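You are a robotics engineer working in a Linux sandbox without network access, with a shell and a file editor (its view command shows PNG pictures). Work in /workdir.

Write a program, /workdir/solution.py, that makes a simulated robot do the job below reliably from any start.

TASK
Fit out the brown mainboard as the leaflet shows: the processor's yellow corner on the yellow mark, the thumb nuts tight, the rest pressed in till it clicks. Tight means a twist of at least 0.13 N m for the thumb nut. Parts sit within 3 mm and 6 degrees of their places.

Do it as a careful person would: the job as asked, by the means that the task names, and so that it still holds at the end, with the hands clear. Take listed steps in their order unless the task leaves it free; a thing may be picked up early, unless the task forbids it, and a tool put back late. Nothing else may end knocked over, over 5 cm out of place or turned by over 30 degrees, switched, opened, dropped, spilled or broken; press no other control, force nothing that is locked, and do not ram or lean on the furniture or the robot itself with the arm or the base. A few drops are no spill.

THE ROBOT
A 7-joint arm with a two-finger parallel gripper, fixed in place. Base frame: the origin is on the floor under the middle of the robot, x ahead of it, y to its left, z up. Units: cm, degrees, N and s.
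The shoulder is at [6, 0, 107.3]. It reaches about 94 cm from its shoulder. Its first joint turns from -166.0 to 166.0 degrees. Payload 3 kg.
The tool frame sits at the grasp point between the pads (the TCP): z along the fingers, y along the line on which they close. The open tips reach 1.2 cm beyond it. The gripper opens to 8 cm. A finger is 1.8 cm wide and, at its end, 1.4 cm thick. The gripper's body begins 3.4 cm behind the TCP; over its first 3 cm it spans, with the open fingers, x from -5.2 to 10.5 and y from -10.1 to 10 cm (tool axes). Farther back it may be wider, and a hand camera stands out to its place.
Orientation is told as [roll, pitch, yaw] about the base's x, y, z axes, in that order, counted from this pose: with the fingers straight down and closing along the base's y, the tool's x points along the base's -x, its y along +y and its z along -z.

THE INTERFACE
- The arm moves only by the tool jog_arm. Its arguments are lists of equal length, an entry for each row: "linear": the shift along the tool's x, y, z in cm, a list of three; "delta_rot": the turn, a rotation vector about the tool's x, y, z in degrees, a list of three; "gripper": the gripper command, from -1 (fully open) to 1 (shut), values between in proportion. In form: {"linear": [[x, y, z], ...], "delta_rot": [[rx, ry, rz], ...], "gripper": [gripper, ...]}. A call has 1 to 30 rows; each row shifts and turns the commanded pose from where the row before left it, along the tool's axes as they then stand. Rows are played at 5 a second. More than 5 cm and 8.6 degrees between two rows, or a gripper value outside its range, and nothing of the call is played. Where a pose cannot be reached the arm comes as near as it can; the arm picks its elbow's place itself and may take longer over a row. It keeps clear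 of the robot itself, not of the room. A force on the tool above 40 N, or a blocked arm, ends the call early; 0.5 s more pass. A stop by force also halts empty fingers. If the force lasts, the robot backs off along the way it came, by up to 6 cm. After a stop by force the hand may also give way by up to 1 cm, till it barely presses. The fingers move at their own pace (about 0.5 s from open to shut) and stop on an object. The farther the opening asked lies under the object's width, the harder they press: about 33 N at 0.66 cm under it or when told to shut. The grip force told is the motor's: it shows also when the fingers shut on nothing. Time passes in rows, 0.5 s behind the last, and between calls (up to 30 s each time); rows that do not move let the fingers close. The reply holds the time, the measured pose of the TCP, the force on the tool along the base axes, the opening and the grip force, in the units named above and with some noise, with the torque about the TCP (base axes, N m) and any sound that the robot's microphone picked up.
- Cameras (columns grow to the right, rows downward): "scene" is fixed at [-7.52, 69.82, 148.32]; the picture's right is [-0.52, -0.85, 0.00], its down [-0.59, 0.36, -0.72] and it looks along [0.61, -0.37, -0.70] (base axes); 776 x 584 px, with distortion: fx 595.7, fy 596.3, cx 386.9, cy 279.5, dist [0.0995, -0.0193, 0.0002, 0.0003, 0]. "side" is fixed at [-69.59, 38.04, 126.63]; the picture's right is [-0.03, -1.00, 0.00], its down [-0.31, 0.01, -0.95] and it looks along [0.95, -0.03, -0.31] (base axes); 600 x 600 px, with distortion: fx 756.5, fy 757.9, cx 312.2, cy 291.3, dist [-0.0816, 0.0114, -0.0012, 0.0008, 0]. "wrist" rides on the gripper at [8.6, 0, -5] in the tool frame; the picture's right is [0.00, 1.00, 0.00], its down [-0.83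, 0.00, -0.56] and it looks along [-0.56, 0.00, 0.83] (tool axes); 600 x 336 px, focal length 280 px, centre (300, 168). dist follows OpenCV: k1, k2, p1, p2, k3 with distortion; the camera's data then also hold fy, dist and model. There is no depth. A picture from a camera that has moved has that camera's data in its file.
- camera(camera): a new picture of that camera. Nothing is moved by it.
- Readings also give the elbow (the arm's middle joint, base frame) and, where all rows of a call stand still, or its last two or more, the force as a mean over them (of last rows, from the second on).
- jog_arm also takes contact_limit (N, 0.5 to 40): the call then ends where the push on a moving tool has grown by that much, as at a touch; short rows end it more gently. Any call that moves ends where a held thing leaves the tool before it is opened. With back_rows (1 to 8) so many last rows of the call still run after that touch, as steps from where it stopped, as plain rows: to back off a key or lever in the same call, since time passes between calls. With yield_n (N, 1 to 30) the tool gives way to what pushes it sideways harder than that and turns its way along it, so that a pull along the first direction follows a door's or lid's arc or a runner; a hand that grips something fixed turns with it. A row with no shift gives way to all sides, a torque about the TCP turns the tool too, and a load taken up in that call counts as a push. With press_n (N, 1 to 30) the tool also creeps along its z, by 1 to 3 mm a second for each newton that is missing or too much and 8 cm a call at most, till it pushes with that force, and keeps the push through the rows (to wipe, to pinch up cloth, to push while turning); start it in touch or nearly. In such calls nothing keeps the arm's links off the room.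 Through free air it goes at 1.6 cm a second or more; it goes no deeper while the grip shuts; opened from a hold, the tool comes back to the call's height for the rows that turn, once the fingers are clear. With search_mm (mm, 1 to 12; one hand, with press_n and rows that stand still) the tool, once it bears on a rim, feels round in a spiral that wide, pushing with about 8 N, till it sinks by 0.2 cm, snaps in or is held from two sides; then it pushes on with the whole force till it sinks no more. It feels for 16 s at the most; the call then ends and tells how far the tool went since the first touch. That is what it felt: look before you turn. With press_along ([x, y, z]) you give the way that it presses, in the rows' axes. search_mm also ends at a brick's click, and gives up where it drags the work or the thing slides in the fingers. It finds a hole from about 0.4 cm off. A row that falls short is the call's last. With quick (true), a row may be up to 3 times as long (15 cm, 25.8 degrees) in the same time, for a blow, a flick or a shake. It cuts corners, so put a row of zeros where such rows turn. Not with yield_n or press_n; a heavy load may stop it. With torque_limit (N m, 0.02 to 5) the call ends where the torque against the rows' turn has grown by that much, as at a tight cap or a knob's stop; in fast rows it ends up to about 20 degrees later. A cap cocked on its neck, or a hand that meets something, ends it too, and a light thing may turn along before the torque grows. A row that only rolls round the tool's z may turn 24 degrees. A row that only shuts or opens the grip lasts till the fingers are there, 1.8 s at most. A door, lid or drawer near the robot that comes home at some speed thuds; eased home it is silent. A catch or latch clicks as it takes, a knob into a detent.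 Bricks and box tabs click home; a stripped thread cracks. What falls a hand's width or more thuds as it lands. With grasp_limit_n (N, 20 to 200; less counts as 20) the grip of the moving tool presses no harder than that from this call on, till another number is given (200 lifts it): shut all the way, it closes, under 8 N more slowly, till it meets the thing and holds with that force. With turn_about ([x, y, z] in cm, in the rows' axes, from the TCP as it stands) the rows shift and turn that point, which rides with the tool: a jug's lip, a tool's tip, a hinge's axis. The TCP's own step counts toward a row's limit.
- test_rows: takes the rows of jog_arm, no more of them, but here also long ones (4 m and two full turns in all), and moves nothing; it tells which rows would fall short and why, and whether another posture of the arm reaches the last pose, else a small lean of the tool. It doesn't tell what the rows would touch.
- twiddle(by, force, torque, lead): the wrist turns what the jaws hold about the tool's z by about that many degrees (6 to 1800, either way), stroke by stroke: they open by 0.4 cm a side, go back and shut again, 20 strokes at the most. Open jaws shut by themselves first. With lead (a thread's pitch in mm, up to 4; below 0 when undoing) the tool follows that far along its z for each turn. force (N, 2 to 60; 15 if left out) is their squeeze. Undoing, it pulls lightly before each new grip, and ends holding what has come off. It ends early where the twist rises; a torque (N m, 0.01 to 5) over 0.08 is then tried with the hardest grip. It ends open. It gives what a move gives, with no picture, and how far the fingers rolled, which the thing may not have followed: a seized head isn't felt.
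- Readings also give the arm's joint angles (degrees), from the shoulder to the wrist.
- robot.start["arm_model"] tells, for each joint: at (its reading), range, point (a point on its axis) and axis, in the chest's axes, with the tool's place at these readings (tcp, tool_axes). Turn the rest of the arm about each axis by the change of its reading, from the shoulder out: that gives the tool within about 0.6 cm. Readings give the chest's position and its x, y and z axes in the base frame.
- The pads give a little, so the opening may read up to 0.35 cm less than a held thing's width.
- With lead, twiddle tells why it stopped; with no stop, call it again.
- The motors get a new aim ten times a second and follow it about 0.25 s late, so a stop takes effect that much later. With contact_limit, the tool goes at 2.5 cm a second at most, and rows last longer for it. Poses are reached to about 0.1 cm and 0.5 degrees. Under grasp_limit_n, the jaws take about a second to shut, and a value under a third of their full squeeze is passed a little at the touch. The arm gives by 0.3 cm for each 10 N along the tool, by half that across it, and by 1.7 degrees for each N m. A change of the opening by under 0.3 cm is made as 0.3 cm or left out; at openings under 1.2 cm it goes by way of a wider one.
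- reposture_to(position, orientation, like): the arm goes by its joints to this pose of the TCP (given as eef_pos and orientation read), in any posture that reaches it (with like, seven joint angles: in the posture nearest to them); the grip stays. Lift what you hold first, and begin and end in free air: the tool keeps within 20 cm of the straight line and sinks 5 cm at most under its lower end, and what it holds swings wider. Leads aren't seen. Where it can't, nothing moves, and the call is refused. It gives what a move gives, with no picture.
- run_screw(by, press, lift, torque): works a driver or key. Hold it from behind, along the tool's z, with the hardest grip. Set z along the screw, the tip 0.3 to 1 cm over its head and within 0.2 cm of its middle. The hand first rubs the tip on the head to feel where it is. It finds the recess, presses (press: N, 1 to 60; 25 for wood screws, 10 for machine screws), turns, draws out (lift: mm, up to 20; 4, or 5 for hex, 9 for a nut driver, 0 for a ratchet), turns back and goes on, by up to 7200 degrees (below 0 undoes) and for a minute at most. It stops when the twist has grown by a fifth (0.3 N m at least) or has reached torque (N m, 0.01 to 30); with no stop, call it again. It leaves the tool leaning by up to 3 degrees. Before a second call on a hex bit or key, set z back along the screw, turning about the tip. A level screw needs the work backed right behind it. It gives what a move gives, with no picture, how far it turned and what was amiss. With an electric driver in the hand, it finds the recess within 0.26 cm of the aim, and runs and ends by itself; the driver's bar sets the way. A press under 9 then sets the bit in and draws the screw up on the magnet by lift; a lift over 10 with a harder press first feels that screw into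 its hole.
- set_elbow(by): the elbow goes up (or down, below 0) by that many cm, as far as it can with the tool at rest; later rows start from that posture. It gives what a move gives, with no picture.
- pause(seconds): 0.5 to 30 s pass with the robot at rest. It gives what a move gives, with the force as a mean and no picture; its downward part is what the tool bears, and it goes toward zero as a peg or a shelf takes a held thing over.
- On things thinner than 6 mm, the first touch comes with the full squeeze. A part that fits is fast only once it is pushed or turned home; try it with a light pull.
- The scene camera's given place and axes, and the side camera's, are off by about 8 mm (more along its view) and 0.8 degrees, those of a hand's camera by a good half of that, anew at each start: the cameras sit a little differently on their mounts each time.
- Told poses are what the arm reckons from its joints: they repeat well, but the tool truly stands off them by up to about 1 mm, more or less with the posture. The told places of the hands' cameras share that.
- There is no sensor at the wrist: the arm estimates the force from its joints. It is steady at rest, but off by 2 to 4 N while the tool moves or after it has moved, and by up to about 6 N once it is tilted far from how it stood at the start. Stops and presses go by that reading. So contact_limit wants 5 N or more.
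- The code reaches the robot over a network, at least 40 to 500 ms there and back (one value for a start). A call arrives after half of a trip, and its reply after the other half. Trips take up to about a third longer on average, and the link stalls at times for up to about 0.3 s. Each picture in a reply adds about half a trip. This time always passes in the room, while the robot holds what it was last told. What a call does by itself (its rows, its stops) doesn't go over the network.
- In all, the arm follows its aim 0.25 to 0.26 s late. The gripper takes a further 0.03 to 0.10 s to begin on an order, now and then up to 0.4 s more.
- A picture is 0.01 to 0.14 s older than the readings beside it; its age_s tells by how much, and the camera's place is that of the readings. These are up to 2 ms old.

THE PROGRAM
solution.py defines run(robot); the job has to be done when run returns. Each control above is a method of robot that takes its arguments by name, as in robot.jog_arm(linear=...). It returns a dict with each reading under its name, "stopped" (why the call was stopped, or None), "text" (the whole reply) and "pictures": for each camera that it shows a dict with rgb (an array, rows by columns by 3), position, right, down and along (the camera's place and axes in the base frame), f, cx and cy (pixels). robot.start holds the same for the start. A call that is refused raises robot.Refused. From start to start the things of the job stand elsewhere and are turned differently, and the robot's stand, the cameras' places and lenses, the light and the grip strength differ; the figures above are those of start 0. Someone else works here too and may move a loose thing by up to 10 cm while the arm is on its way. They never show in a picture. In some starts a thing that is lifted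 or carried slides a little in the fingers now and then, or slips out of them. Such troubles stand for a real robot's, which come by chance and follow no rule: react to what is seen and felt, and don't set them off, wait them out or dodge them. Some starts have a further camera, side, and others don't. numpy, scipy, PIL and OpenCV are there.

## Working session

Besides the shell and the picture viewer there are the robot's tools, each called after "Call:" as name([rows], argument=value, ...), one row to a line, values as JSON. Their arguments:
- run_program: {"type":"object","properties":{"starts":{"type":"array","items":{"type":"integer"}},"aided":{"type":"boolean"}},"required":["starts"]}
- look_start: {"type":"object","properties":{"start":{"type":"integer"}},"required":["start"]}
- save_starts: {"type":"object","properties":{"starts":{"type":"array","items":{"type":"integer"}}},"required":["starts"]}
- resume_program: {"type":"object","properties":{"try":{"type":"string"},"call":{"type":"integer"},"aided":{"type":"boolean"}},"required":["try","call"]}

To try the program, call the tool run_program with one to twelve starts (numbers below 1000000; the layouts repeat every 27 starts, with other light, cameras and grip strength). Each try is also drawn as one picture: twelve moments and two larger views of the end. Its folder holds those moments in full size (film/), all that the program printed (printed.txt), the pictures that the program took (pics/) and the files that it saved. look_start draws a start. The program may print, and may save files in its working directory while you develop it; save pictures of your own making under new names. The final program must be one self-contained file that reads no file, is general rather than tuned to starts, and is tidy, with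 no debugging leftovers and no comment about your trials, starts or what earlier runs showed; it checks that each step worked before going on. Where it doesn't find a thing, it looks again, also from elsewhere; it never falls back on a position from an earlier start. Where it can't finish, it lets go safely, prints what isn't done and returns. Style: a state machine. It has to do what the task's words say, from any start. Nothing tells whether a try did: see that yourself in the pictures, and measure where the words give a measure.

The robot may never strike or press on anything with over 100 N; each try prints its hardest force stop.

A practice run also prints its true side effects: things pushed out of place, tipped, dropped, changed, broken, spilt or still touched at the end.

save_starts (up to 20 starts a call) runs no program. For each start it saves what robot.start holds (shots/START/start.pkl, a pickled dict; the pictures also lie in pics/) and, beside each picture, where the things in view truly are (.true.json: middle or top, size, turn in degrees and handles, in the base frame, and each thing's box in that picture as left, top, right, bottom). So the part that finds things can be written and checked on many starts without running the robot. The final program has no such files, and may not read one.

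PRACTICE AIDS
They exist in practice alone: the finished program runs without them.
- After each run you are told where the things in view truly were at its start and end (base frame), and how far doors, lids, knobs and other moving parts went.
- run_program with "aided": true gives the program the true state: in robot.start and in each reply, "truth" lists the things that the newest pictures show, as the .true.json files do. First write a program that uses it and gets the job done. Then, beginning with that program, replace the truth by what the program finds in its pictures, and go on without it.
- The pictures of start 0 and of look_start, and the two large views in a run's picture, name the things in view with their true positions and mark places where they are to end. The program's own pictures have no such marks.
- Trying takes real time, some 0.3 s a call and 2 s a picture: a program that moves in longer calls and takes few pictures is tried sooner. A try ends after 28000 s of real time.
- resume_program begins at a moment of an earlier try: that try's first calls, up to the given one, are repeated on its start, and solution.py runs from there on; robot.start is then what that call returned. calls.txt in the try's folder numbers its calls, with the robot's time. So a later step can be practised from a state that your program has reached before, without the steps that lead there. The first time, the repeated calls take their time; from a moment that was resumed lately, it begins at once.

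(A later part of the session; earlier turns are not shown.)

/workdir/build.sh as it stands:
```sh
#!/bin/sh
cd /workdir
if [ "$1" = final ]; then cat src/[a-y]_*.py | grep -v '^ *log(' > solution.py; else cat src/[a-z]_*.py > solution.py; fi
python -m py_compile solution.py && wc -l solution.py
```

```bash
cd /workdir && cat src/c_vision.py src/d_things.py | head -330
```

```text
# ---------------------------------------------------------------------------------------------
# Shapes and pictures
# ---------------------------------------------------------------------------------------------

# How the materials look once the grey mat is made neutral: red, green, blue.
COLOURS = {
    "black": (26, 26, 26), "brown": (50, 45, 42), "slate": (50, 51, 52), "metal": (115, 115, 115),
    "white": (150, 147, 140), "gold": (110, 86, 28), "orange": (120, 58, 22), "red": (100, 32, 29),
    "green": (36, 68, 42), "teal": (26, 62, 59), "blue": (44, 72, 110), "navy": (26, 30, 42),
}
NAMES = list(COLOURS)
UNKNOWN = -1


def shade(rgb):
    """Log brightness, and the log colour that is left without it."""
    logs = np.log(np.maximum(rgb, 0) + np.float32(8))
    light = logs.mean(-1)
    return light, logs - light[..., None]


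LIGHTS, HUES = shade(np.array(list(COLOURS.values()), np.float32))
VIVID = np.linalg.norm(HUES, axis=1) > 0.33


def likeness(hue, colour):
    """From 0 to 1: how well log colours suit the materials with these numbers, whatever the light."""
    size = np.linalg.norm(HUES[colour], axis=-1)
    total = np.sum(hue * hue, -1)
    along = np.sum(hue * HUES[colour], -1) / np.maximum(size, 1e-3)
    across = np.maximum(total - along ** 2, 0) / (0.04 + 0.22 * np.maximum(along, 0)) ** 2
    vivid = np.clip((along + 0.02) / (0.05 + 0.2 * size ** 2) - 1, 0, 1) * np.exp(-across / 2)
    return np.where(VIVID[colour], vivid, np.exp(-total / 0.1))


@dataclass
class Solid:
    """A convex body between two polygons. A "plain" one shows all its edges, a "finned" one (fins up,
    along y) only its outline, and a "vague" one none."""
    lower: np.ndarray
    upper: np.ndarray
    colour: str
    finish: str = "plain"

    def at(self, t):
        return Solid(apply(t, self.lower), apply(t, self.upper), self.colour, self.finish)


def prism(outline, z0, z1, *look):
    return Solid(*(np.c_[outline, np.full(len(outline), z)] for z in (z0, z1)), *look)


def block(x0, x1, y0, y1, z0, z1, *look):
    return prism([(x0, y0), (x1, y0), (x1, y1), (x0, y1)], z0, z1, *look)


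def rod(x, y, radius, z0, z1, *look):
    angles = np.linspace(0, 2 * np.pi, 8 + 4 * int(radius / 0.25), endpoint=False)
    return prism(np.c_[x + radius * np.cos(angles), y + radius * np.sin(angles)], z0, z1, *look)


class Shape:
    """Coloured solids, with points along their edges."""

    def __init__(self, solids, spacing=0.2):
        self.solids, self.faces, self.firsts = solids, [], []
        normals, colours, finned, edges = [], [], [], []
        for solid in solids:
            low, up, first, n = solid.lower, solid.upper, len(self.faces), len(solid.lower)
            faces = [np.array([low[k - 1], low[k], up[k], up[k - 1]]) for k in range(n)] + [low, up]
            for face in faces:
                normal = unit(np.cross(face[1] - face[0], face[2] - face[1]))
                normals.append(normal * np.sign(normal @ (face.mean(0) - (low + up).mean(0) / 2)))
            for k in range(n if solid.finish != "vague" else 0):
                edges += [(low[k - 1], low[k], first + k, first + n), (up[k - 1], up[k], first + k, first + n + 1),
                          (low[k], up[k], first + k, first + (k + 1) % n)]
            self.firsts.append(first)
            self.faces += faces
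            colours += [NAMES.index(solid.colour)] * len(faces)
            finned += [solid.finish == "finned"] * len(faces)
        self.normals, self.colours, self.finned = np.array(normals), np.array(colours), np.array(finned)
        self.offsets = np.array([n @ face[0] for n, face in zip(self.normals, self.faces)])
        self.corners = np.concatenate(self.faces)
        a, b, *sides = (np.array(column) for column in zip(*edges))
        counts = np.maximum(1, np.round(np.linalg.norm(b - a, axis=1) / spacing)).astype(int)
        edge = np.repeat(np.arange(len(a)), counts)
        share = np.concatenate([(np.arange(n) + 0.5) / n for n in counts])[:, None]
        points = a[edge] + share * (b - a)[edge]
        bare = ~self.contains(points, -0.01)
        self.points, self.tangents = points[bare], unit(b - a)[edge][bare]
        self.sides = np.array(sides).T[edge][bare]
        self.sharp = (np.prod(self.normals[self.sides], 1).sum(1) < 0.6) & ~self.finned[self.sides[:, 0]]

    def contains(self, points, margin=0.0):
        return (np.maximum.reduceat(points @ self.normals.T - self.offsets, self.firsts, 1) < margin).any(1)

    def patches(self):
        """Points spread evenly over the bare surface, the faces that they lie on, and the area of each."""
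        triangles = [(k, face[0], face[i - 1], face[i])
                     for k, face in enumerate(self.faces) for i in range(2, len(face))]
        face, a, b, c = (np.array(column) for column in zip(*triangles))
        areas = np.cumsum(np.linalg.norm(np.cross(b - a, c - a), axis=1) / 2)
        count = 3000
        k = np.searchsorted(areas, RANDOM.random(count) * areas[-1])
        s, t = np.sort(RANDOM.random((2, count, 1)), 0)
        points = a[k] * s + b[k] * (t - s) + c[k] * (1 - t)
        bare = ~self.contains(points + 0.005 * self.normals[face[k]])
        return points[bare], face[k][bare], areas[-1] / count

    def cast(self, origins, rays):
        """For each ray, how many of its lengths away it first meets the shape, and which face."""
        slope = (rays @ self.normals.T + 1e-9).astype(np.float32)
        t = (self.offsets - origins @ self.normals.T).astype(np.float32) / slope
        entering = np.where(slope < 0, t, -np.inf)
        near = np.maximum.reduceat(entering, self.firsts, 1)
        far = np.minimum.reduceat(np.where(slope > 0, t, np.inf), self.firsts, 1)
        first = np.where((near < far) & (near > 0), near, np.inf).min(1)
        return first, np.argmax(entering == first[:, None], 1)


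class View:
    """A picture, white-balanced, with its camera's pose."""

    def __init__(self, data, camera, gains=(1, 1, 1), fingers=None):
        self.image = data["rgb"].astype(np.float32) * np.array(gains, np.float32)
        self.pose, self.fingers = camera, fingers
        self.focus = np.array([data["f"], data.get("fy", data["f"])])
        self.centre = np.array([data["cx"], data["cy"]]) - 0.5
        self.distortion = data.get("dist")
        self.size = np.array(self.image.shape[1::-1])

    @property
    def eye(self):
        return self.pose[:3, 3]

    def project(self, points):
        local = (points - self.eye) @ self.pose[:3, :3]
        flat = local[..., :2] / np.maximum(local[..., 2:], 1e-3)
        if self.distortion is not None:
            square = np.minimum(np.sum(flat * flat, -1, keepdims=True), 1)
            flat = flat * (1 + self.distortion[0] * square + self.distortion[1] * square ** 2)
        return flat * self.focus + self.centre

    def rays(self, pixels):
        flat = (pixels - self.centre) / self.focus
        return np.concatenate([flat, np.ones_like(flat[..., :1])], -1) @ self.pose[:3, :3].T

    def on_level(self, pixels, height):
        rays = self.rays(pixels)
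        return self.eye + rays * (height - self.eye[2]) / np.minimum(rays[..., 2:], -1e-3)

    def inside(self, pixels, border=3):
        return np.all((pixels >= border) & (pixels <= self.size - 1 - border), -1)

    def sample(self, pixels, image=None):
        """The picture's values at a two-dimensional array of pixels."""
        return cv2.remap(self.image if image is None else image, pixels.astype(np.float32), None,
                         cv2.INTER_LINEAR, borderMode=cv2.BORDER_REPLICATE)

    def covered(self, boxes):
        """Which pixels these boxes cover."""
        mask = np.zeros(self.image.shape[:2], np.uint8)
        for corners in boxes.corners().reshape(-1, 8, 3):
            if ((corners - self.eye) @ self.pose[:3, 2]).max() > 0:
                outline = cv2.convexHull(np.clip(self.project(corners), -1e6, 1e6).round().astype(np.int32))
                cv2.fillConvexPoly(mask, outline, 1)
        return mask > 0

    def background(self, level):
        """For each pixel, the brightness of the bare ground around it."""
        small = np.clip(level[::4, ::4], 0, 255).astype(np.uint8)
        mat = ground_height(self.on_level(4 * np.dstack(np.indices(small.shape)[::-1]), MAT)) == MAT
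        ground = cv2.medianBlur(small, 41)
        if mat.any():
            ground[mat] = cv2.medianBlur(np.where(mat, small, np.median(small[mat]).astype(np.uint8)), 41)[mat]
        return cv2.resize(ground, tuple(self.size))

    def evidence(self):
        """For each pixel and material, from -1 to 1: how it speaks for that material and against the ground."""
        light, hue = shade(cv2.GaussianBlur(self.image, None, 0.7))
        level = np.exp(light) - 8
        above = light - np.log(self.background(level) + 8.0)
        grain = np.sqrt(cv2.GaussianBlur((light - cv2.GaussianBlur(light, None, 1.5)) ** 2, None, 2.0))
        tinted = np.clip((np.linalg.norm(hue, axis=2) - 0.22) / 0.2, 0, 1)
        dark = np.clip((52 - level) / 20, -1, 1)
        shiny = np.interp(above, [-0.9, -0.6, -0.25, -0.06, 0.02, 0.19], [-0.15, 0.3, 0.3, -0.15, -0.15, 0.7])
        bright = shiny + np.clip(grain / 0.06 - 0.5, 0, 0.7)
        maps = []
        for k, name in enumerate(NAMES):
            if VIVID[k]:
                unclear = np.clip((16 - level) / 8, 0, 1) + np.clip((level - 150) / 40, 0, 0.8)
                maps.append(np.maximum(2 * likeness(hue, k) - 1, unclear - 1))
            elif name == "navy":
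                blue = np.clip((hue[..., 2] - hue[..., 0] - 0.03) / 0.12, -0.3, 1)
                maps.append(np.clip((75 - level) / 40, -1.5, 0.5) + 0.8 * blue - 2 * tinted * (blue < 0.5))
            else:
                maps.append((np.minimum(bright, 1) if name in ("metal", "white") else 0.5 * dark) - 1.3 * tinted)
        return np.clip(np.dstack(maps), -1, 1).astype(np.float16)

    def clear(self, points):
        """Which points are in the picture and not behind a finger."""
        seen = self.inside(self.project(points))
        if self.fingers is not None:
            seen &= self.fingers.cast(self.eye, points - self.eye) > 1
        return seen


def level_grid(middle, half, step):
    """Points of a level square, as rows along y and columns along x."""
    line = np.arange(-half, half + step / 2, step)
    return np.dstack([*np.meshgrid(line, line), np.zeros((len(line),) * 2)]) + middle


def trace_edges(shape, place, view, reach, blockers=None):
    """The shape's edge points that a view shows, their normals in the picture, and the three likeliest
    edges across each within `reach` pixels: their offsets and their scores."""
    eye = apply(inverse(place), view.eye)
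    facing = (shape.normals @ eye > shape.offsets)[shape.sides]
    points = apply(place, shape.points)
    k = np.flatnonzero((facing[:, 0] != facing[:, 1]) | (facing[:, 0] & shape.sharp))
    k = k[view.clear(points[k])]
    if blockers is not None:
        k = k[blockers.cast(view.eye, points[k] - view.eye) > 0.995]
    k = k[shape.cast(eye, shape.points[k] - eye)[0] > 0.998]
    pixels = view.project(points[k])
    tangents = unit(view.project(points[k] + 0.05 * shape.tangents[k] @ place[:3, :3].T) - pixels)
    normals = tangents[:, ::-1] * [1, -1]
    beside = []
    for offset in (-2.0, -0.5, 0.5, 2.0):
        depth, face = shape.cast(eye, view.rays(pixels + offset * normals) @ place[:3, :3])
        beside.append((np.where(np.isfinite(depth), shape.colours[face], UNKNOWN), shape.normals[face]))
    (far_left, _), (left, left_normal), (right, right_normal), (far_right, _) = beside
    plain = (left == right) & ((left == UNKNOWN) | (np.sum(left_normal * right_normal, 1) > 0.8))
    keep = ~plain & (left == far_left) & (right == far_right)
    k, pixels, tangents, normals, left, right = (a[keep] for a in (k, pixels, tangents, normals, left, right))
    if not len(k):
        return k, pixels, normals, np.zeros((0, 3)), np.zeros((0, 3))

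    steps = np.arange(-reach - 2, reach + 2.1, 0.5)
    line = pixels[:, None] + steps[:, None] * normals[:, None]
    profile = sum(view.sample(line + along * tangents[:, None]) for along in (-1.2, 0, 1.2)) / 3
    slope = np.linalg.norm(profile[:, 4:-2] - profile[:, 2:-4], axis=2)
    before, here, after = slope[:, :-2], slope[:, 1:-1], slope[:, 2:]
    offsets = steps[4:-4] + 0.25 * (after - before) / np.maximum(2 * here - before - after, 1e-3)
    light, hue = shade(profile)
    rise = light[:, 7:-1] - light[:, 1:-7]
    contrast = np.sqrt(rise ** 2 + np.sum((hue[:, 7:-1] - hue[:, 1:-7]) ** 2, 2))
    scores = ((here >= before) & (here > after)) * contrast ** 2 / (contrast ** 2 + 0.15 ** 2)
    scores = scores * here / (here + 0.25 * here.max(1, keepdims=True) + 1e-3)
    for own, other, near, far in ((left, right, hue[:, :-8], hue[:, 8:]), (right, left, hue[:, 8:], hue[:, :-8])):
        known = (own != UNKNOWN)[:, None]
        scores *= np.where(known, 0.25 + 0.75 * likeness(near, own[:, None]), 1)
        scores *= np.where(known & (VIVID[own] & (own != other))[:, None], 1 - 0.8 * likeness(far, own[:, None]), 1)
    expected = np.where((left != UNKNOWN) & (right != UNKNOWN), LIGHTS[right] - LIGHTS[left], 0)[:, None]
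    scores *= np.where((np.abs(expected) > 0.7) & (expected * rise < 0), 0.1, 1)
    scores *= np.where(left == right, 0.5, 1)[:, None]
    best = np.argsort(-scores, 1)[:, :3]
    return k, pixels, normals, np.take_along_axis(offsets, best, 1), np.take_along_axis(scores, best, 1)


@dataclass
class Fit:
    pose: np.ndarray
    support: float                      # the share of the expected edge points that the pictures bear out
    count: int                          # how many were expected
    mount: np.ndarray                   # how the camera had to be moved on the hand


def fit_edges(shape, place, views, slack, axes=np.eye(3), reaches=(8, 4, 2), blockers=None):
    """Moves a shape till its edges lie on those in the pictures. `slack` tells how far it may be off
    along and about the given axes; six more numbers let the views' camera move on its mount too."""
    free = len(slack)
    total, mount, support, count = np.zeros(12), np.eye(4), 0.0, 0
    stiffness = np.diag(1 / np.maximum(slack, 1e-4) ** 2)
    for reach in reaches:
        rates, offsets, scores = [], [], []
        for view in views:
            k, pixels, normals, found, score = trace_edges(shape, place, view, reach, blockers)
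            points, moves = apply(place, shape.points[k]), []
            for rows, pivot in ((axes.T, place[:3, 3]), (-view.pose[:3, :3].T, view.eye))[:free // 6]:
                moves += [np.broadcast_to(a, points.shape) for a in rows]
                moves += [np.radians(np.cross(a, points - pivot)) for a in rows]
            rates.append(np.sum((view.project(points + 0.01 * np.array(moves)) - pixels) * normals, 2).T / 0.01)
            offsets.append(found)
            scores.append(score)
        rates, offsets, scores = (np.concatenate(a) for a in (rates, offsets, scores))
        change, count = np.zeros(12), len(rates)
        for spread in np.geomspace(0.6 * reach, max(0.2 * reach, 0.5), 12):
            weights = scores * np.exp(-0.5 * ((offsets - (rates @ change[:free])[:, None]) / spread) ** 2)
            support = float(np.minimum(weights.sum(1) / 0.25, 1).sum()) / max(count, 1)
            weights /= (weights.sum(1, keepdims=True) + 0.15) * (1 + spread) ** 2
            change[:free] = np.linalg.solve(rates.T @ (rates * weights.sum(1, keepdims=True)) + stiffness,
                                            rates.T @ np.sum(weights * offsets, 1) - stiffness @ total[:free])
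        total += change
        place = pose(place[:3, 3] + axes @ change[:3], turn(axes @ change[3:6]) @ place[:3, :3])
        nudge = pose(change[6:9], turn(change[9:]))
        mount = mount @ nudge
        for view in views:
            view.pose = view.pose @ nudge
    return Fit(place, support, count, mount)


# ---------------------------------------------------------------------------------------------
# The board, what stands around it, and the parts
# ---------------------------------------------------------------------------------------------

MAT, TABLE = -1.6, -3.0                 # heights of the mat and of the table under it
MAT_SPAN = (-41.0, 41.0, -15.5, 16.5)
CORNERS = list(itertools.product((-1, 1), repeat=2))
STUDS = [(5 + 3.9 * a, 2.2 + 3.9 * b) for a, b in CORNERS]


def about(axis, angle):
    return pose(axes=turn(axis * angle))


def slot(x, y, yaw, length, width, wall, end, colour="white"):
    """A slot on the board: its walls, its two ends and its dark groove."""
    a, b = length / 2, width / 2
    solids = [block(0.25 - a, a - 0.25, -b, b, 0, wall, colour), block(-a, 0.25 - a, -b, b, 0, end, colour),
              block(a - 0.25, a, -b, b, 0, end, colour)]
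    return [s.at(pose([x, y, 0], turn(Z * yaw))) for s in solids]


BOARD_SOLIDS = [
    block(-12.2, 12.2, -11.3, 11.3, -0.16, 0, "brown"), block(-13.1, 13.1, -12.3, 12.3, MAT, -0.71, "slate"),
```

```bash
cd /workdir && cat fake.py; grep -n "network" /tmp/fake3.txt | head
```

```text
"""Kinematic stand-in for the robot, to shake out Python errors.  usage: fake.py layout [drop=name] [move=name] [jam=name] [slide=name] [mute=name] [board=name]"""
import sys,os,pickle,json,shutil
S=int(sys.argv[1]); OPT=[a.split('=') for a in sys.argv[2:]]
exec(compile(open('/workdir/solution.py').read(),'solution.py','exec'))
K={k.name:k for st in STEPS for k in st}
def opt(what,p):
    for o in OPT:
        if o[0]==what and o[1] in p.kind.name: OPT.remove(o); return True
class Fake:
    class Refused(Exception): pass
    def __init__(s):
        s.start=pickle.load(open(f'/workdir/shots/{S}/start.pkl','rb')); s.kin=Kinematics(s.start)
        s.frame=pickle.load(open('/workdir/frames.pkl','rb'))[S][0]; s.board=np.eye(4)
        s.parts=[Part(K[n],P) for n,P,f in pickle.load(open(f'/workdir/found{S}.pkl','rb'))]
        s.tool=inverse(s.frame)@pose(s.start['eef_pos'],DOWN); s.w=8.; s.held=None; s.t=0; s.f=np.zeros(3); s.run=0
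        s.env=Shape([block(-90,90,-17.5,70,-8,TABLE,'white'),block(*MAT_SPAN,TABLE,MAT,'metal')],50)
        s.hold=Shape([block(*np.c_[p[:3,3]-h,p[:3,3]+h].ravel(),'white') for p,h in zip(HOLDERS.poses,HOLDERS.halves)],5)
    def reply(s,stopped=None,extra=''):
        T=s.frame@s.tool; j=s.kin.solve(T[None])[0][0]
        return {'stopped':stopped,'text':extra,'clock':s.t,'eef_pos':T[:3,3].round(2).tolist(),'orientation':Rotation.from_matrix(T[:3,:3]@DOWN.T).as_euler('xyz',True).round(1).tolist(),
                'contact_force':(s.frame[:3,:3]@s.f).tolist(),'grip_width':s.w,'joint angles':j.tolist()}
    def seat(s,p):
        for q in p.kind.seats:
            P=s.board@pose(q)
            if np.linalg.norm((P-p.pose)[:2,3])<.3 and gap(p.kind.nearest(P,p.pose),p.pose)[1]<12: return P
    def jog_arm(s,linear,delta_rot,gripper,contact_limit=None,**k):
        assert 1<=len(linear)<=30 and len(linear)==len(gripper); extra=''; s.t+=.7
        for l,r in zip(linear,delta_rot):
            pure=np.abs(r[:2]).max()<1e-3 and np.abs(l).max()<1e-3
            if np.linalg.norm(l)>5 or np.linalg.norm(r)>(24 if pure else 8.6): raise s.Refused(f'row {l} {r}')
        for l,r,g in zip(linear,delta_rot,gripper):
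            s.t+=.2; s.tool=s.tool@pose(l,turn(r)); w=4*(1-g); s.f=np.zeros(3)
            for p in s.parts:
                if p is not s.held and np.linalg.norm((p.pose-s.tool)[:3,3])<8 and opt('move',p): p.pose=pose([-3,-4,0])@p.pose; print('FAKE moved',p.kind.name)
            if s.held:
                p=s.held; p.pose=s.tool@s.rel; s.run+=np.linalg.norm(l)
                if w>max(s.w-.3,.05): s.held=None; s.w=w; continue
                if s.run>10 and opt('slide',p): s.rel=pose([.3,0,.5])@about(Y,10)@s.rel; print('FAKE slid')
                if s.run>10 and opt('board',p):
                    d=pose([1.5,2,0],turn(Z*4)); print('FAKE board moved')
                    for q in s.parts:
                        if q.seat: q.pose=d@q.pose
                    s.board=d@s.board
                if s.run>10 and opt('drop',p):
                    p.pose=p.kind.resting(p.pose[:3,3],turn(Z*30),ground_height(p.pose[:3,3])); s.held=None; s.w=0; print('FAKE dropped',p.pose[:3,3]); return s.reply('the held thing left')
                P=s.seat(p); depth=-p.kind.clearance(p.pose)
                if P is not None:
                    if s.fresh: s.fresh=False; s.jam=opt('jam',p)
                    depth=P[2,3]+(.8 if s.jam else .54*(p.kind is NUT))-p.pose[2,3]
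                    if depth<-1.2: s.fresh=s.jam or s.fresh
                if depth>0 and s.run>3:
                    s.f=Z*depth*100; 
                    if P is not None and not s.jam:
                        p.seat=True
                        if p.kind not in LAID and not p.done and s.f[2]>15 and not any(o[0]=='mute' and o[1] in p.kind.name for o in OPT): p.done=True; extra='heard: snap'
                    s.f=np.minimum(s.f,contact_limit or 35); s.tool=shifted(s.tool,Z*(depth-s.f[2]/100)); p.pose=s.tool@s.rel
                    if contact_limit and s.f[2]>=contact_limit: return s.reply('force changed by as much as was asked',extra)
            else:
                for p in s.parts if w<s.w else ():
                    pts=apply(inverse(s.tool)@p.pose,p.kind.shape.patches[0]); pts=pts[(abs(pts[:,0])<.9)&(pts[:,2]<1.2)&(pts[:,2]>-.7)&(abs(pts[:,1])<s.w/2)]
                    if len(pts)>1 and np.ptp(pts[:,1])>w:
                        w=np.ptp(pts[:,1])-.05
                        if not(p.seat and p.kind is NUT): s.held=p; s.rel=inverse(s.tool)@p.pose; s.run=0; s.fresh=True; s.jam=False; p.seat=None
                        break
                if not(w<s.w and 0<s.w<1.8 and w==0 and any(p.seat and p.kind is NUT and np.linalg.norm((p.pose-s.tool)[:2,3])<.3 for p in s.parts)): s.w=w
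                for p in s.parts:
                    if s.w==0 and p.seat and np.linalg.norm(apply(p.pose,p.kind.push)-apply(s.tool,TIP*Z))<.3 and opt('mute',p): extra='heard: snap'
        return s.reply(None,extra)
    def reposture_to(s,position,orientation,like):
        s.tool=inverse(s.frame)@pose(position,Rotation.from_euler('xyz',orientation,degrees=True).as_matrix()@DOWN); print('FAKE reposture',np.round(like)); return s.reply()
    def twiddle(s,**k):
        for p in s.parts:
            if p.kind is NUT and np.linalg.norm((p.pose-s.tool)[:2,3])<.5: p.pose[2,3]=3.13
        s.w=2.7; return s.reply('the twist at the wrist rose to the torque asked for')
    def camera(s,camera):
        if camera!='wrist': return dict(text='',pictures=s.start['pictures'])
        C=s.tool@CAMERA_MOUNT; B=s.frame@C; d=dict(rgb=np.zeros((672,1200,3)),f=560.,cx=600.,cy=336.); v=View(d,C); im=np.full((672,1200,3),90.,np.float32); zb=np.full((672,1200),1e9)
        rays=v.rays(np.dstack(np.meshgrid(np.arange(1200.),np.arange(672.)))).astype(np.float32); col=np.array(list(COLOURS.values()))
        for sh,P in [(s.env,np.eye(4)),(s.hold,np.eye(4)),(BOARD,s.board)]+[(p.kind.shape,p.pose) for p in s.parts]:
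            for f,n,c,fin in zip(sh.faces,sh.normals,sh.colours,sh.finned):
                f=apply(P,f); n0=n; n=P[:3,:3]@n
                if (v.eye-f[0])@n<=0: continue
                z=(f-v.eye)@C[:3,2]-.5
                if z.max()<=0: continue
                if z.min()<0: f=np.array([q for i in range(len(f)) for q in ([f[i-1]+(f[i]-f[i-1])*z[i-1]/(z[i-1]-z[i])] if z[i-1]*z[i]<0 else [])+([f[i]] if z[i]>0 else [])])
                px=v.project(f); lo=np.clip(px.min(0),0,[1200,672]).astype(int); hi=np.clip(px.max(0)+2,0,[1200,672]).astype(int)
                if (hi<=lo).any(): continue
                m=np.zeros((hi-lo)[::-1],np.uint8); cv2.fillConvexPoly(m,((px-lo)*8).round().astype(np.int32),1,8,3); sl=np.s_[lo[1]:hi[1],lo[0]:hi[0]]
                t=((f[0]-v.eye)@n)/(rays[sl]@n+1e-9); m=(m>0)&(t<zb[sl])&(t>0); zb[sl][m]=t[m]
                sc=(.72+.28*n[2]+.08*n[0])*(.87 if sh is s.env else (.8 if sh is CELL.shape else 1.25) if NAMES[c]=='metal' else 1)
                if fin and abs(n0[0])<.5 and n0[2]>-.5: sc=sc*(.8+.3*np.sin(apply(inverse(P),v.eye+rays[sl][m]*t[m][:,None])[:,:1]*20))
                im[sl][m]=col[c]*sc
        im[v.covered(finger_boxes(s.w).at(s.tool))]=60
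        im=cv2.resize(im,(600,336),interpolation=cv2.INTER_AREA)+np.random.randn(336,600,3)
        return dict(text='',pictures=dict(wrist=dict(rgb=np.clip(im,0,255).astype(np.uint8),f=280.,cx=300.,cy=168.,position=B[:3,3],right=B[:3,0],down=B[:3,1],along=B[:3,2])))
d=f'/tmp/fake{S}'; shutil.rmtree(d,ignore_errors=True); os.makedirs(d); os.chdir(d)
if 'log' not in globals(): pass
F=Fake(); run(F); print(S,'clock',round(F.t),'unseated',[p.kind.name for p in F.parts if F.seat(p) is None],'unused',OPT)
```

```bash
cd /workdir && sed -n '/carry network/,$p' /tmp/fake3/log.txt | cut -c1-170 | head -40; ./build.sh final; awk 'length>120' solution.py | wc -l; grep -n "log(\|print(\|open(\|pickle" solution.py; python -m pyflakes solution.py 2>&1 | head
```

```text
351 t661  == carry network card
353 t664 #78 in hand [sup 0.90 n 148 at [-32.99  11.01   0.63]] d [ 0.01  0.   -0.02]r[ 0.  0. -0.] 2.33
353 t664  == set_down network card
357 t669  lowered [ 0.06 -0.   -0.  ]r[ 0.   0.  -0.1] [0. 0. 7.] True
361 t672  == choose network card
361 t672  plan network card cost 7.6 skew (0, 0) w 5.0 at [-0.91  0.45  0.49] lean 30 yaw -30 -> seat [-11.5   7.6   2.8] lean 60 yaw 90
361 t672  == approach network card
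363 t676 #79 hover [sup 0.86 col 0.29 m 1.69 flat  at [-33.   11.   -0.8] up [-1. -0. -0.]] d [-0.01 -0.02  0.  ]r[ 0.1 -0.1  0.1]
363 t676  hover2 [sup 0.90 col 0.35 m 2.13 flat  at [-33.   11.   -0.8] up [-1. -0. -0.]] d [-0. -0.  0.]r[ 0.2 -0.1 -0. ]
363 t676  == take network card
367 t681  shut 4.96 5.01 [0. 0. 0.] [ 0.   -0.01 -0.  ]r[0.1 0.  0. ]
367 t681  == lift network card
368 t683  lifted [ 0. -0. -0.]r[-0. -0.  0.] [0. 0. 0.] 4.96
368 t683  == carry network card
370 t689 #80 in hand [sup 0.83 n 218 at [-11.46   7.6    5.23]] d [ 0.01  0.   -0.01]r[0.1 0.2 0.2] 4.96
370 t689 #81 board [sup 0.97 n 362 at [-0.01  0.01  0.  ]] d [-0.01  0.01  0.  ]r[ 0. -0. -0.] 0.97 0.97
370 t689  == insert network card
375 t695  lowered [-0.   -0.   -0.06]r[-0.  -0.  -0.1] [0. 0. 7.] True
375 t695  pushed [-0.   -0.   -0.06]r[-0.  -0.  -0.1] [0. 0. 7.] True
375 t695  == release network card
378 t699  == choose network card
378 t699  == finish network card
2244 solution.py
0
367:    logs = np.log(np.maximum(rgb, 0) + np.float32(8))
534:        above = light - np.log(self.background(level) + 8.0)
1539:        merit = support + 0.6 * colour + details + 0.15 * np.log(shown + 0.5) + likely
2229:        print("The board is fitted out.")
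2240:        print("Not done:", ", ".join(part.kind.name for part in self.parts if not part.done))
python3.13: No module named pyflakes
```

```bash
cd /workdir && python - <<'E'
s=open('fake.py').read()
s=s.replace("open('/workdir/solution.py').read()","''.join(open(f).read() for f in sorted(__import__('glob').glob('/workdir/src/[a-z]_*.py')))")
s=s.replace("if depth<-1.2: s.fresh=s.jam or s.fresh","s.touched=getattr(s,'touched',0)+bool(s.jam and depth>0)\n                    if depth<-.6 and s.touched: s.jam=False; s.touched=0")
open('fake.py','w').write(s)
E
OMP_NUM_THREADS=1 timeout 550 python fake.py 3 jam=network jam=memory > /tmp/fake3.txt 2>&1; tail -4 /tmp/fake3.txt | cut -c1-300;  sed -n '/approach memory/,$p' /tmp/fake3/log.txt | grep -v "hover\|board" | cut -c1-150 | head -45
```

```text
The board is fitted out.
real 181 setbacks [('memory stick', 1), ('network card', 1)]
3 clock 854 unseated [] unused []
293 t577  == approach memory stick
295 t581  == take memory stick
299 t585  shut 0.54 0.60 [0. 0. 0.] [ 0.01 -0.01  0.  ]r[ 0. -0. -0.]
299 t585  == lift memory stick
300 t588  lifted [0. 0. 0.]r[0. 0. 0.] [0. 0. 0.] 0.54
300 t588  == carry memory stick
302 t592 #69 in hand [sup 0.78 n 100 at [ 4.19 -5.8   4.26]] d [-0.    0.   -0.01]r[0.1 0.1 0. ] 0.54
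302 t592  == insert memory stick
306 t596  lowered [-0.    0.    0.79]r[-0.   0.   0.1] [0. 0. 7.] False
310 t601  nudged [0.17 0.   0.  ] [ 0.16 -0.    1.34]r[-0.  -0.1 -0. ] [0. 0. 0.]
314 t605  pushed [ 0.16 -0.    0.51]r[-0.  -0.1 -0. ] [ 0.    0.01 35.  ] False
314 t605  == release memory stick
318 t609 #72 sits [sup 0.55 n 179 at [ 4.15 -5.8   2.03]] d [-0.04  0.01  0.18]r[ 0.1 -1.5 -0. ]
318 t609  == press memory stick
336 t632  pressed [ 0.  -0.   4.4]r[ 0.  -0.   0.1] [0. 0. 0.] False
337 t633  == search memory stick
344 t648 #73 sight [sup 0.86 col 0.75 m 2.17 FREE  at [ 4.3 -5.8  3.1] up [-0.  0.  1.]] memory stick
348 t654 #74 sight [sup 0.87 col 0.75 m 2.39 FREE  at [ 4.3 -5.8  3.1] up [-0.  0.  1.]] memory stick
348 t654  == choose memory stick
348 t654  plan memory stick cost 2.5 skew (0, 0) w 0.6 at [-0.    0.    2.42] lean 0 yaw 90 -> seat [ 4.2 -8.3  1.8] lean 0 yaw 90
348 t654  == approach memory stick
350 t657  == take memory stick
354 t661  shut 0.53 0.60 [0. 0. 0.] [ 0.   -0.01 -0.01]r[ 0.1 -0.1 -0.1]
354 t661  == lift memory stick
355 t664  lifted [0. 0. 0.]r[ 0.  0. -0.] [0. 0. 0.] 0.53
355 t664  == carry memory stick
357 t667 #76 in hand [sup 0.91 n 102 at [ 4.2  -8.3   4.25]] d [ 0.   -0.01  0.01]r[0.1 0.  0.1] 0.53
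357 t667  == insert memory stick
362 t674  lowered [ 0.   -0.    0.01]r[-0.   0.1 -0.1] [0. 0. 7.] True
362 t674  pushed [ 0.   -0.    0.01]r[-0.   0.1 -0.1] [0. 0. 7.] True
362 t674  == release memory stick
365 t677  == choose memory stick
365 t677  plan memory stick cost 1.4 skew (0, 0) w 0.6 at [-0.    0.    2.06] lean 0 yaw 90 -> seat [ 4.2 -5.8  1.8] lean 0 yaw 90
365 t677  == approach memory stick
367 t679  == take memory stick
371 t683  shut 0.54 0.60 [0. 0. 0.] [ 0.   -0.    0.01]r[ 0.  0. -0.]
371 t683  == lift memory stick
372 t686  lifted [0. 0. 0.]r[ 0. -0. -0.] [0. 0. 0.] 0.54
372 t686  == carry memory stick
374 t687 #79 in hand [sup 0.86 n 102 at [ 4.22 -5.8   4.31]] d [0.02 0.   0.06]r[ 0.1  0.  -0. ] 0.54
374 t687  == insert memory stick
379 t693  lowered [ 0.   -0.   -0.03]r[-0.  -0.1  0.1] [0. 0. 7.] True
379 t693  pushed [ 0.   -0.   -0.03]r[-0.  -0.1  0.1] [0. 0. 7.] True
379 t693  == release memory stick
382 t697  == choose memory stick
```

```bash
cd /workdir && ./build.sh final && md5sum solution.py && cp solution.py final_v48.py
```

```text
2244 solution.py
cf8070eb4bf9fa3653a2a129e231f44e  solution.py
```

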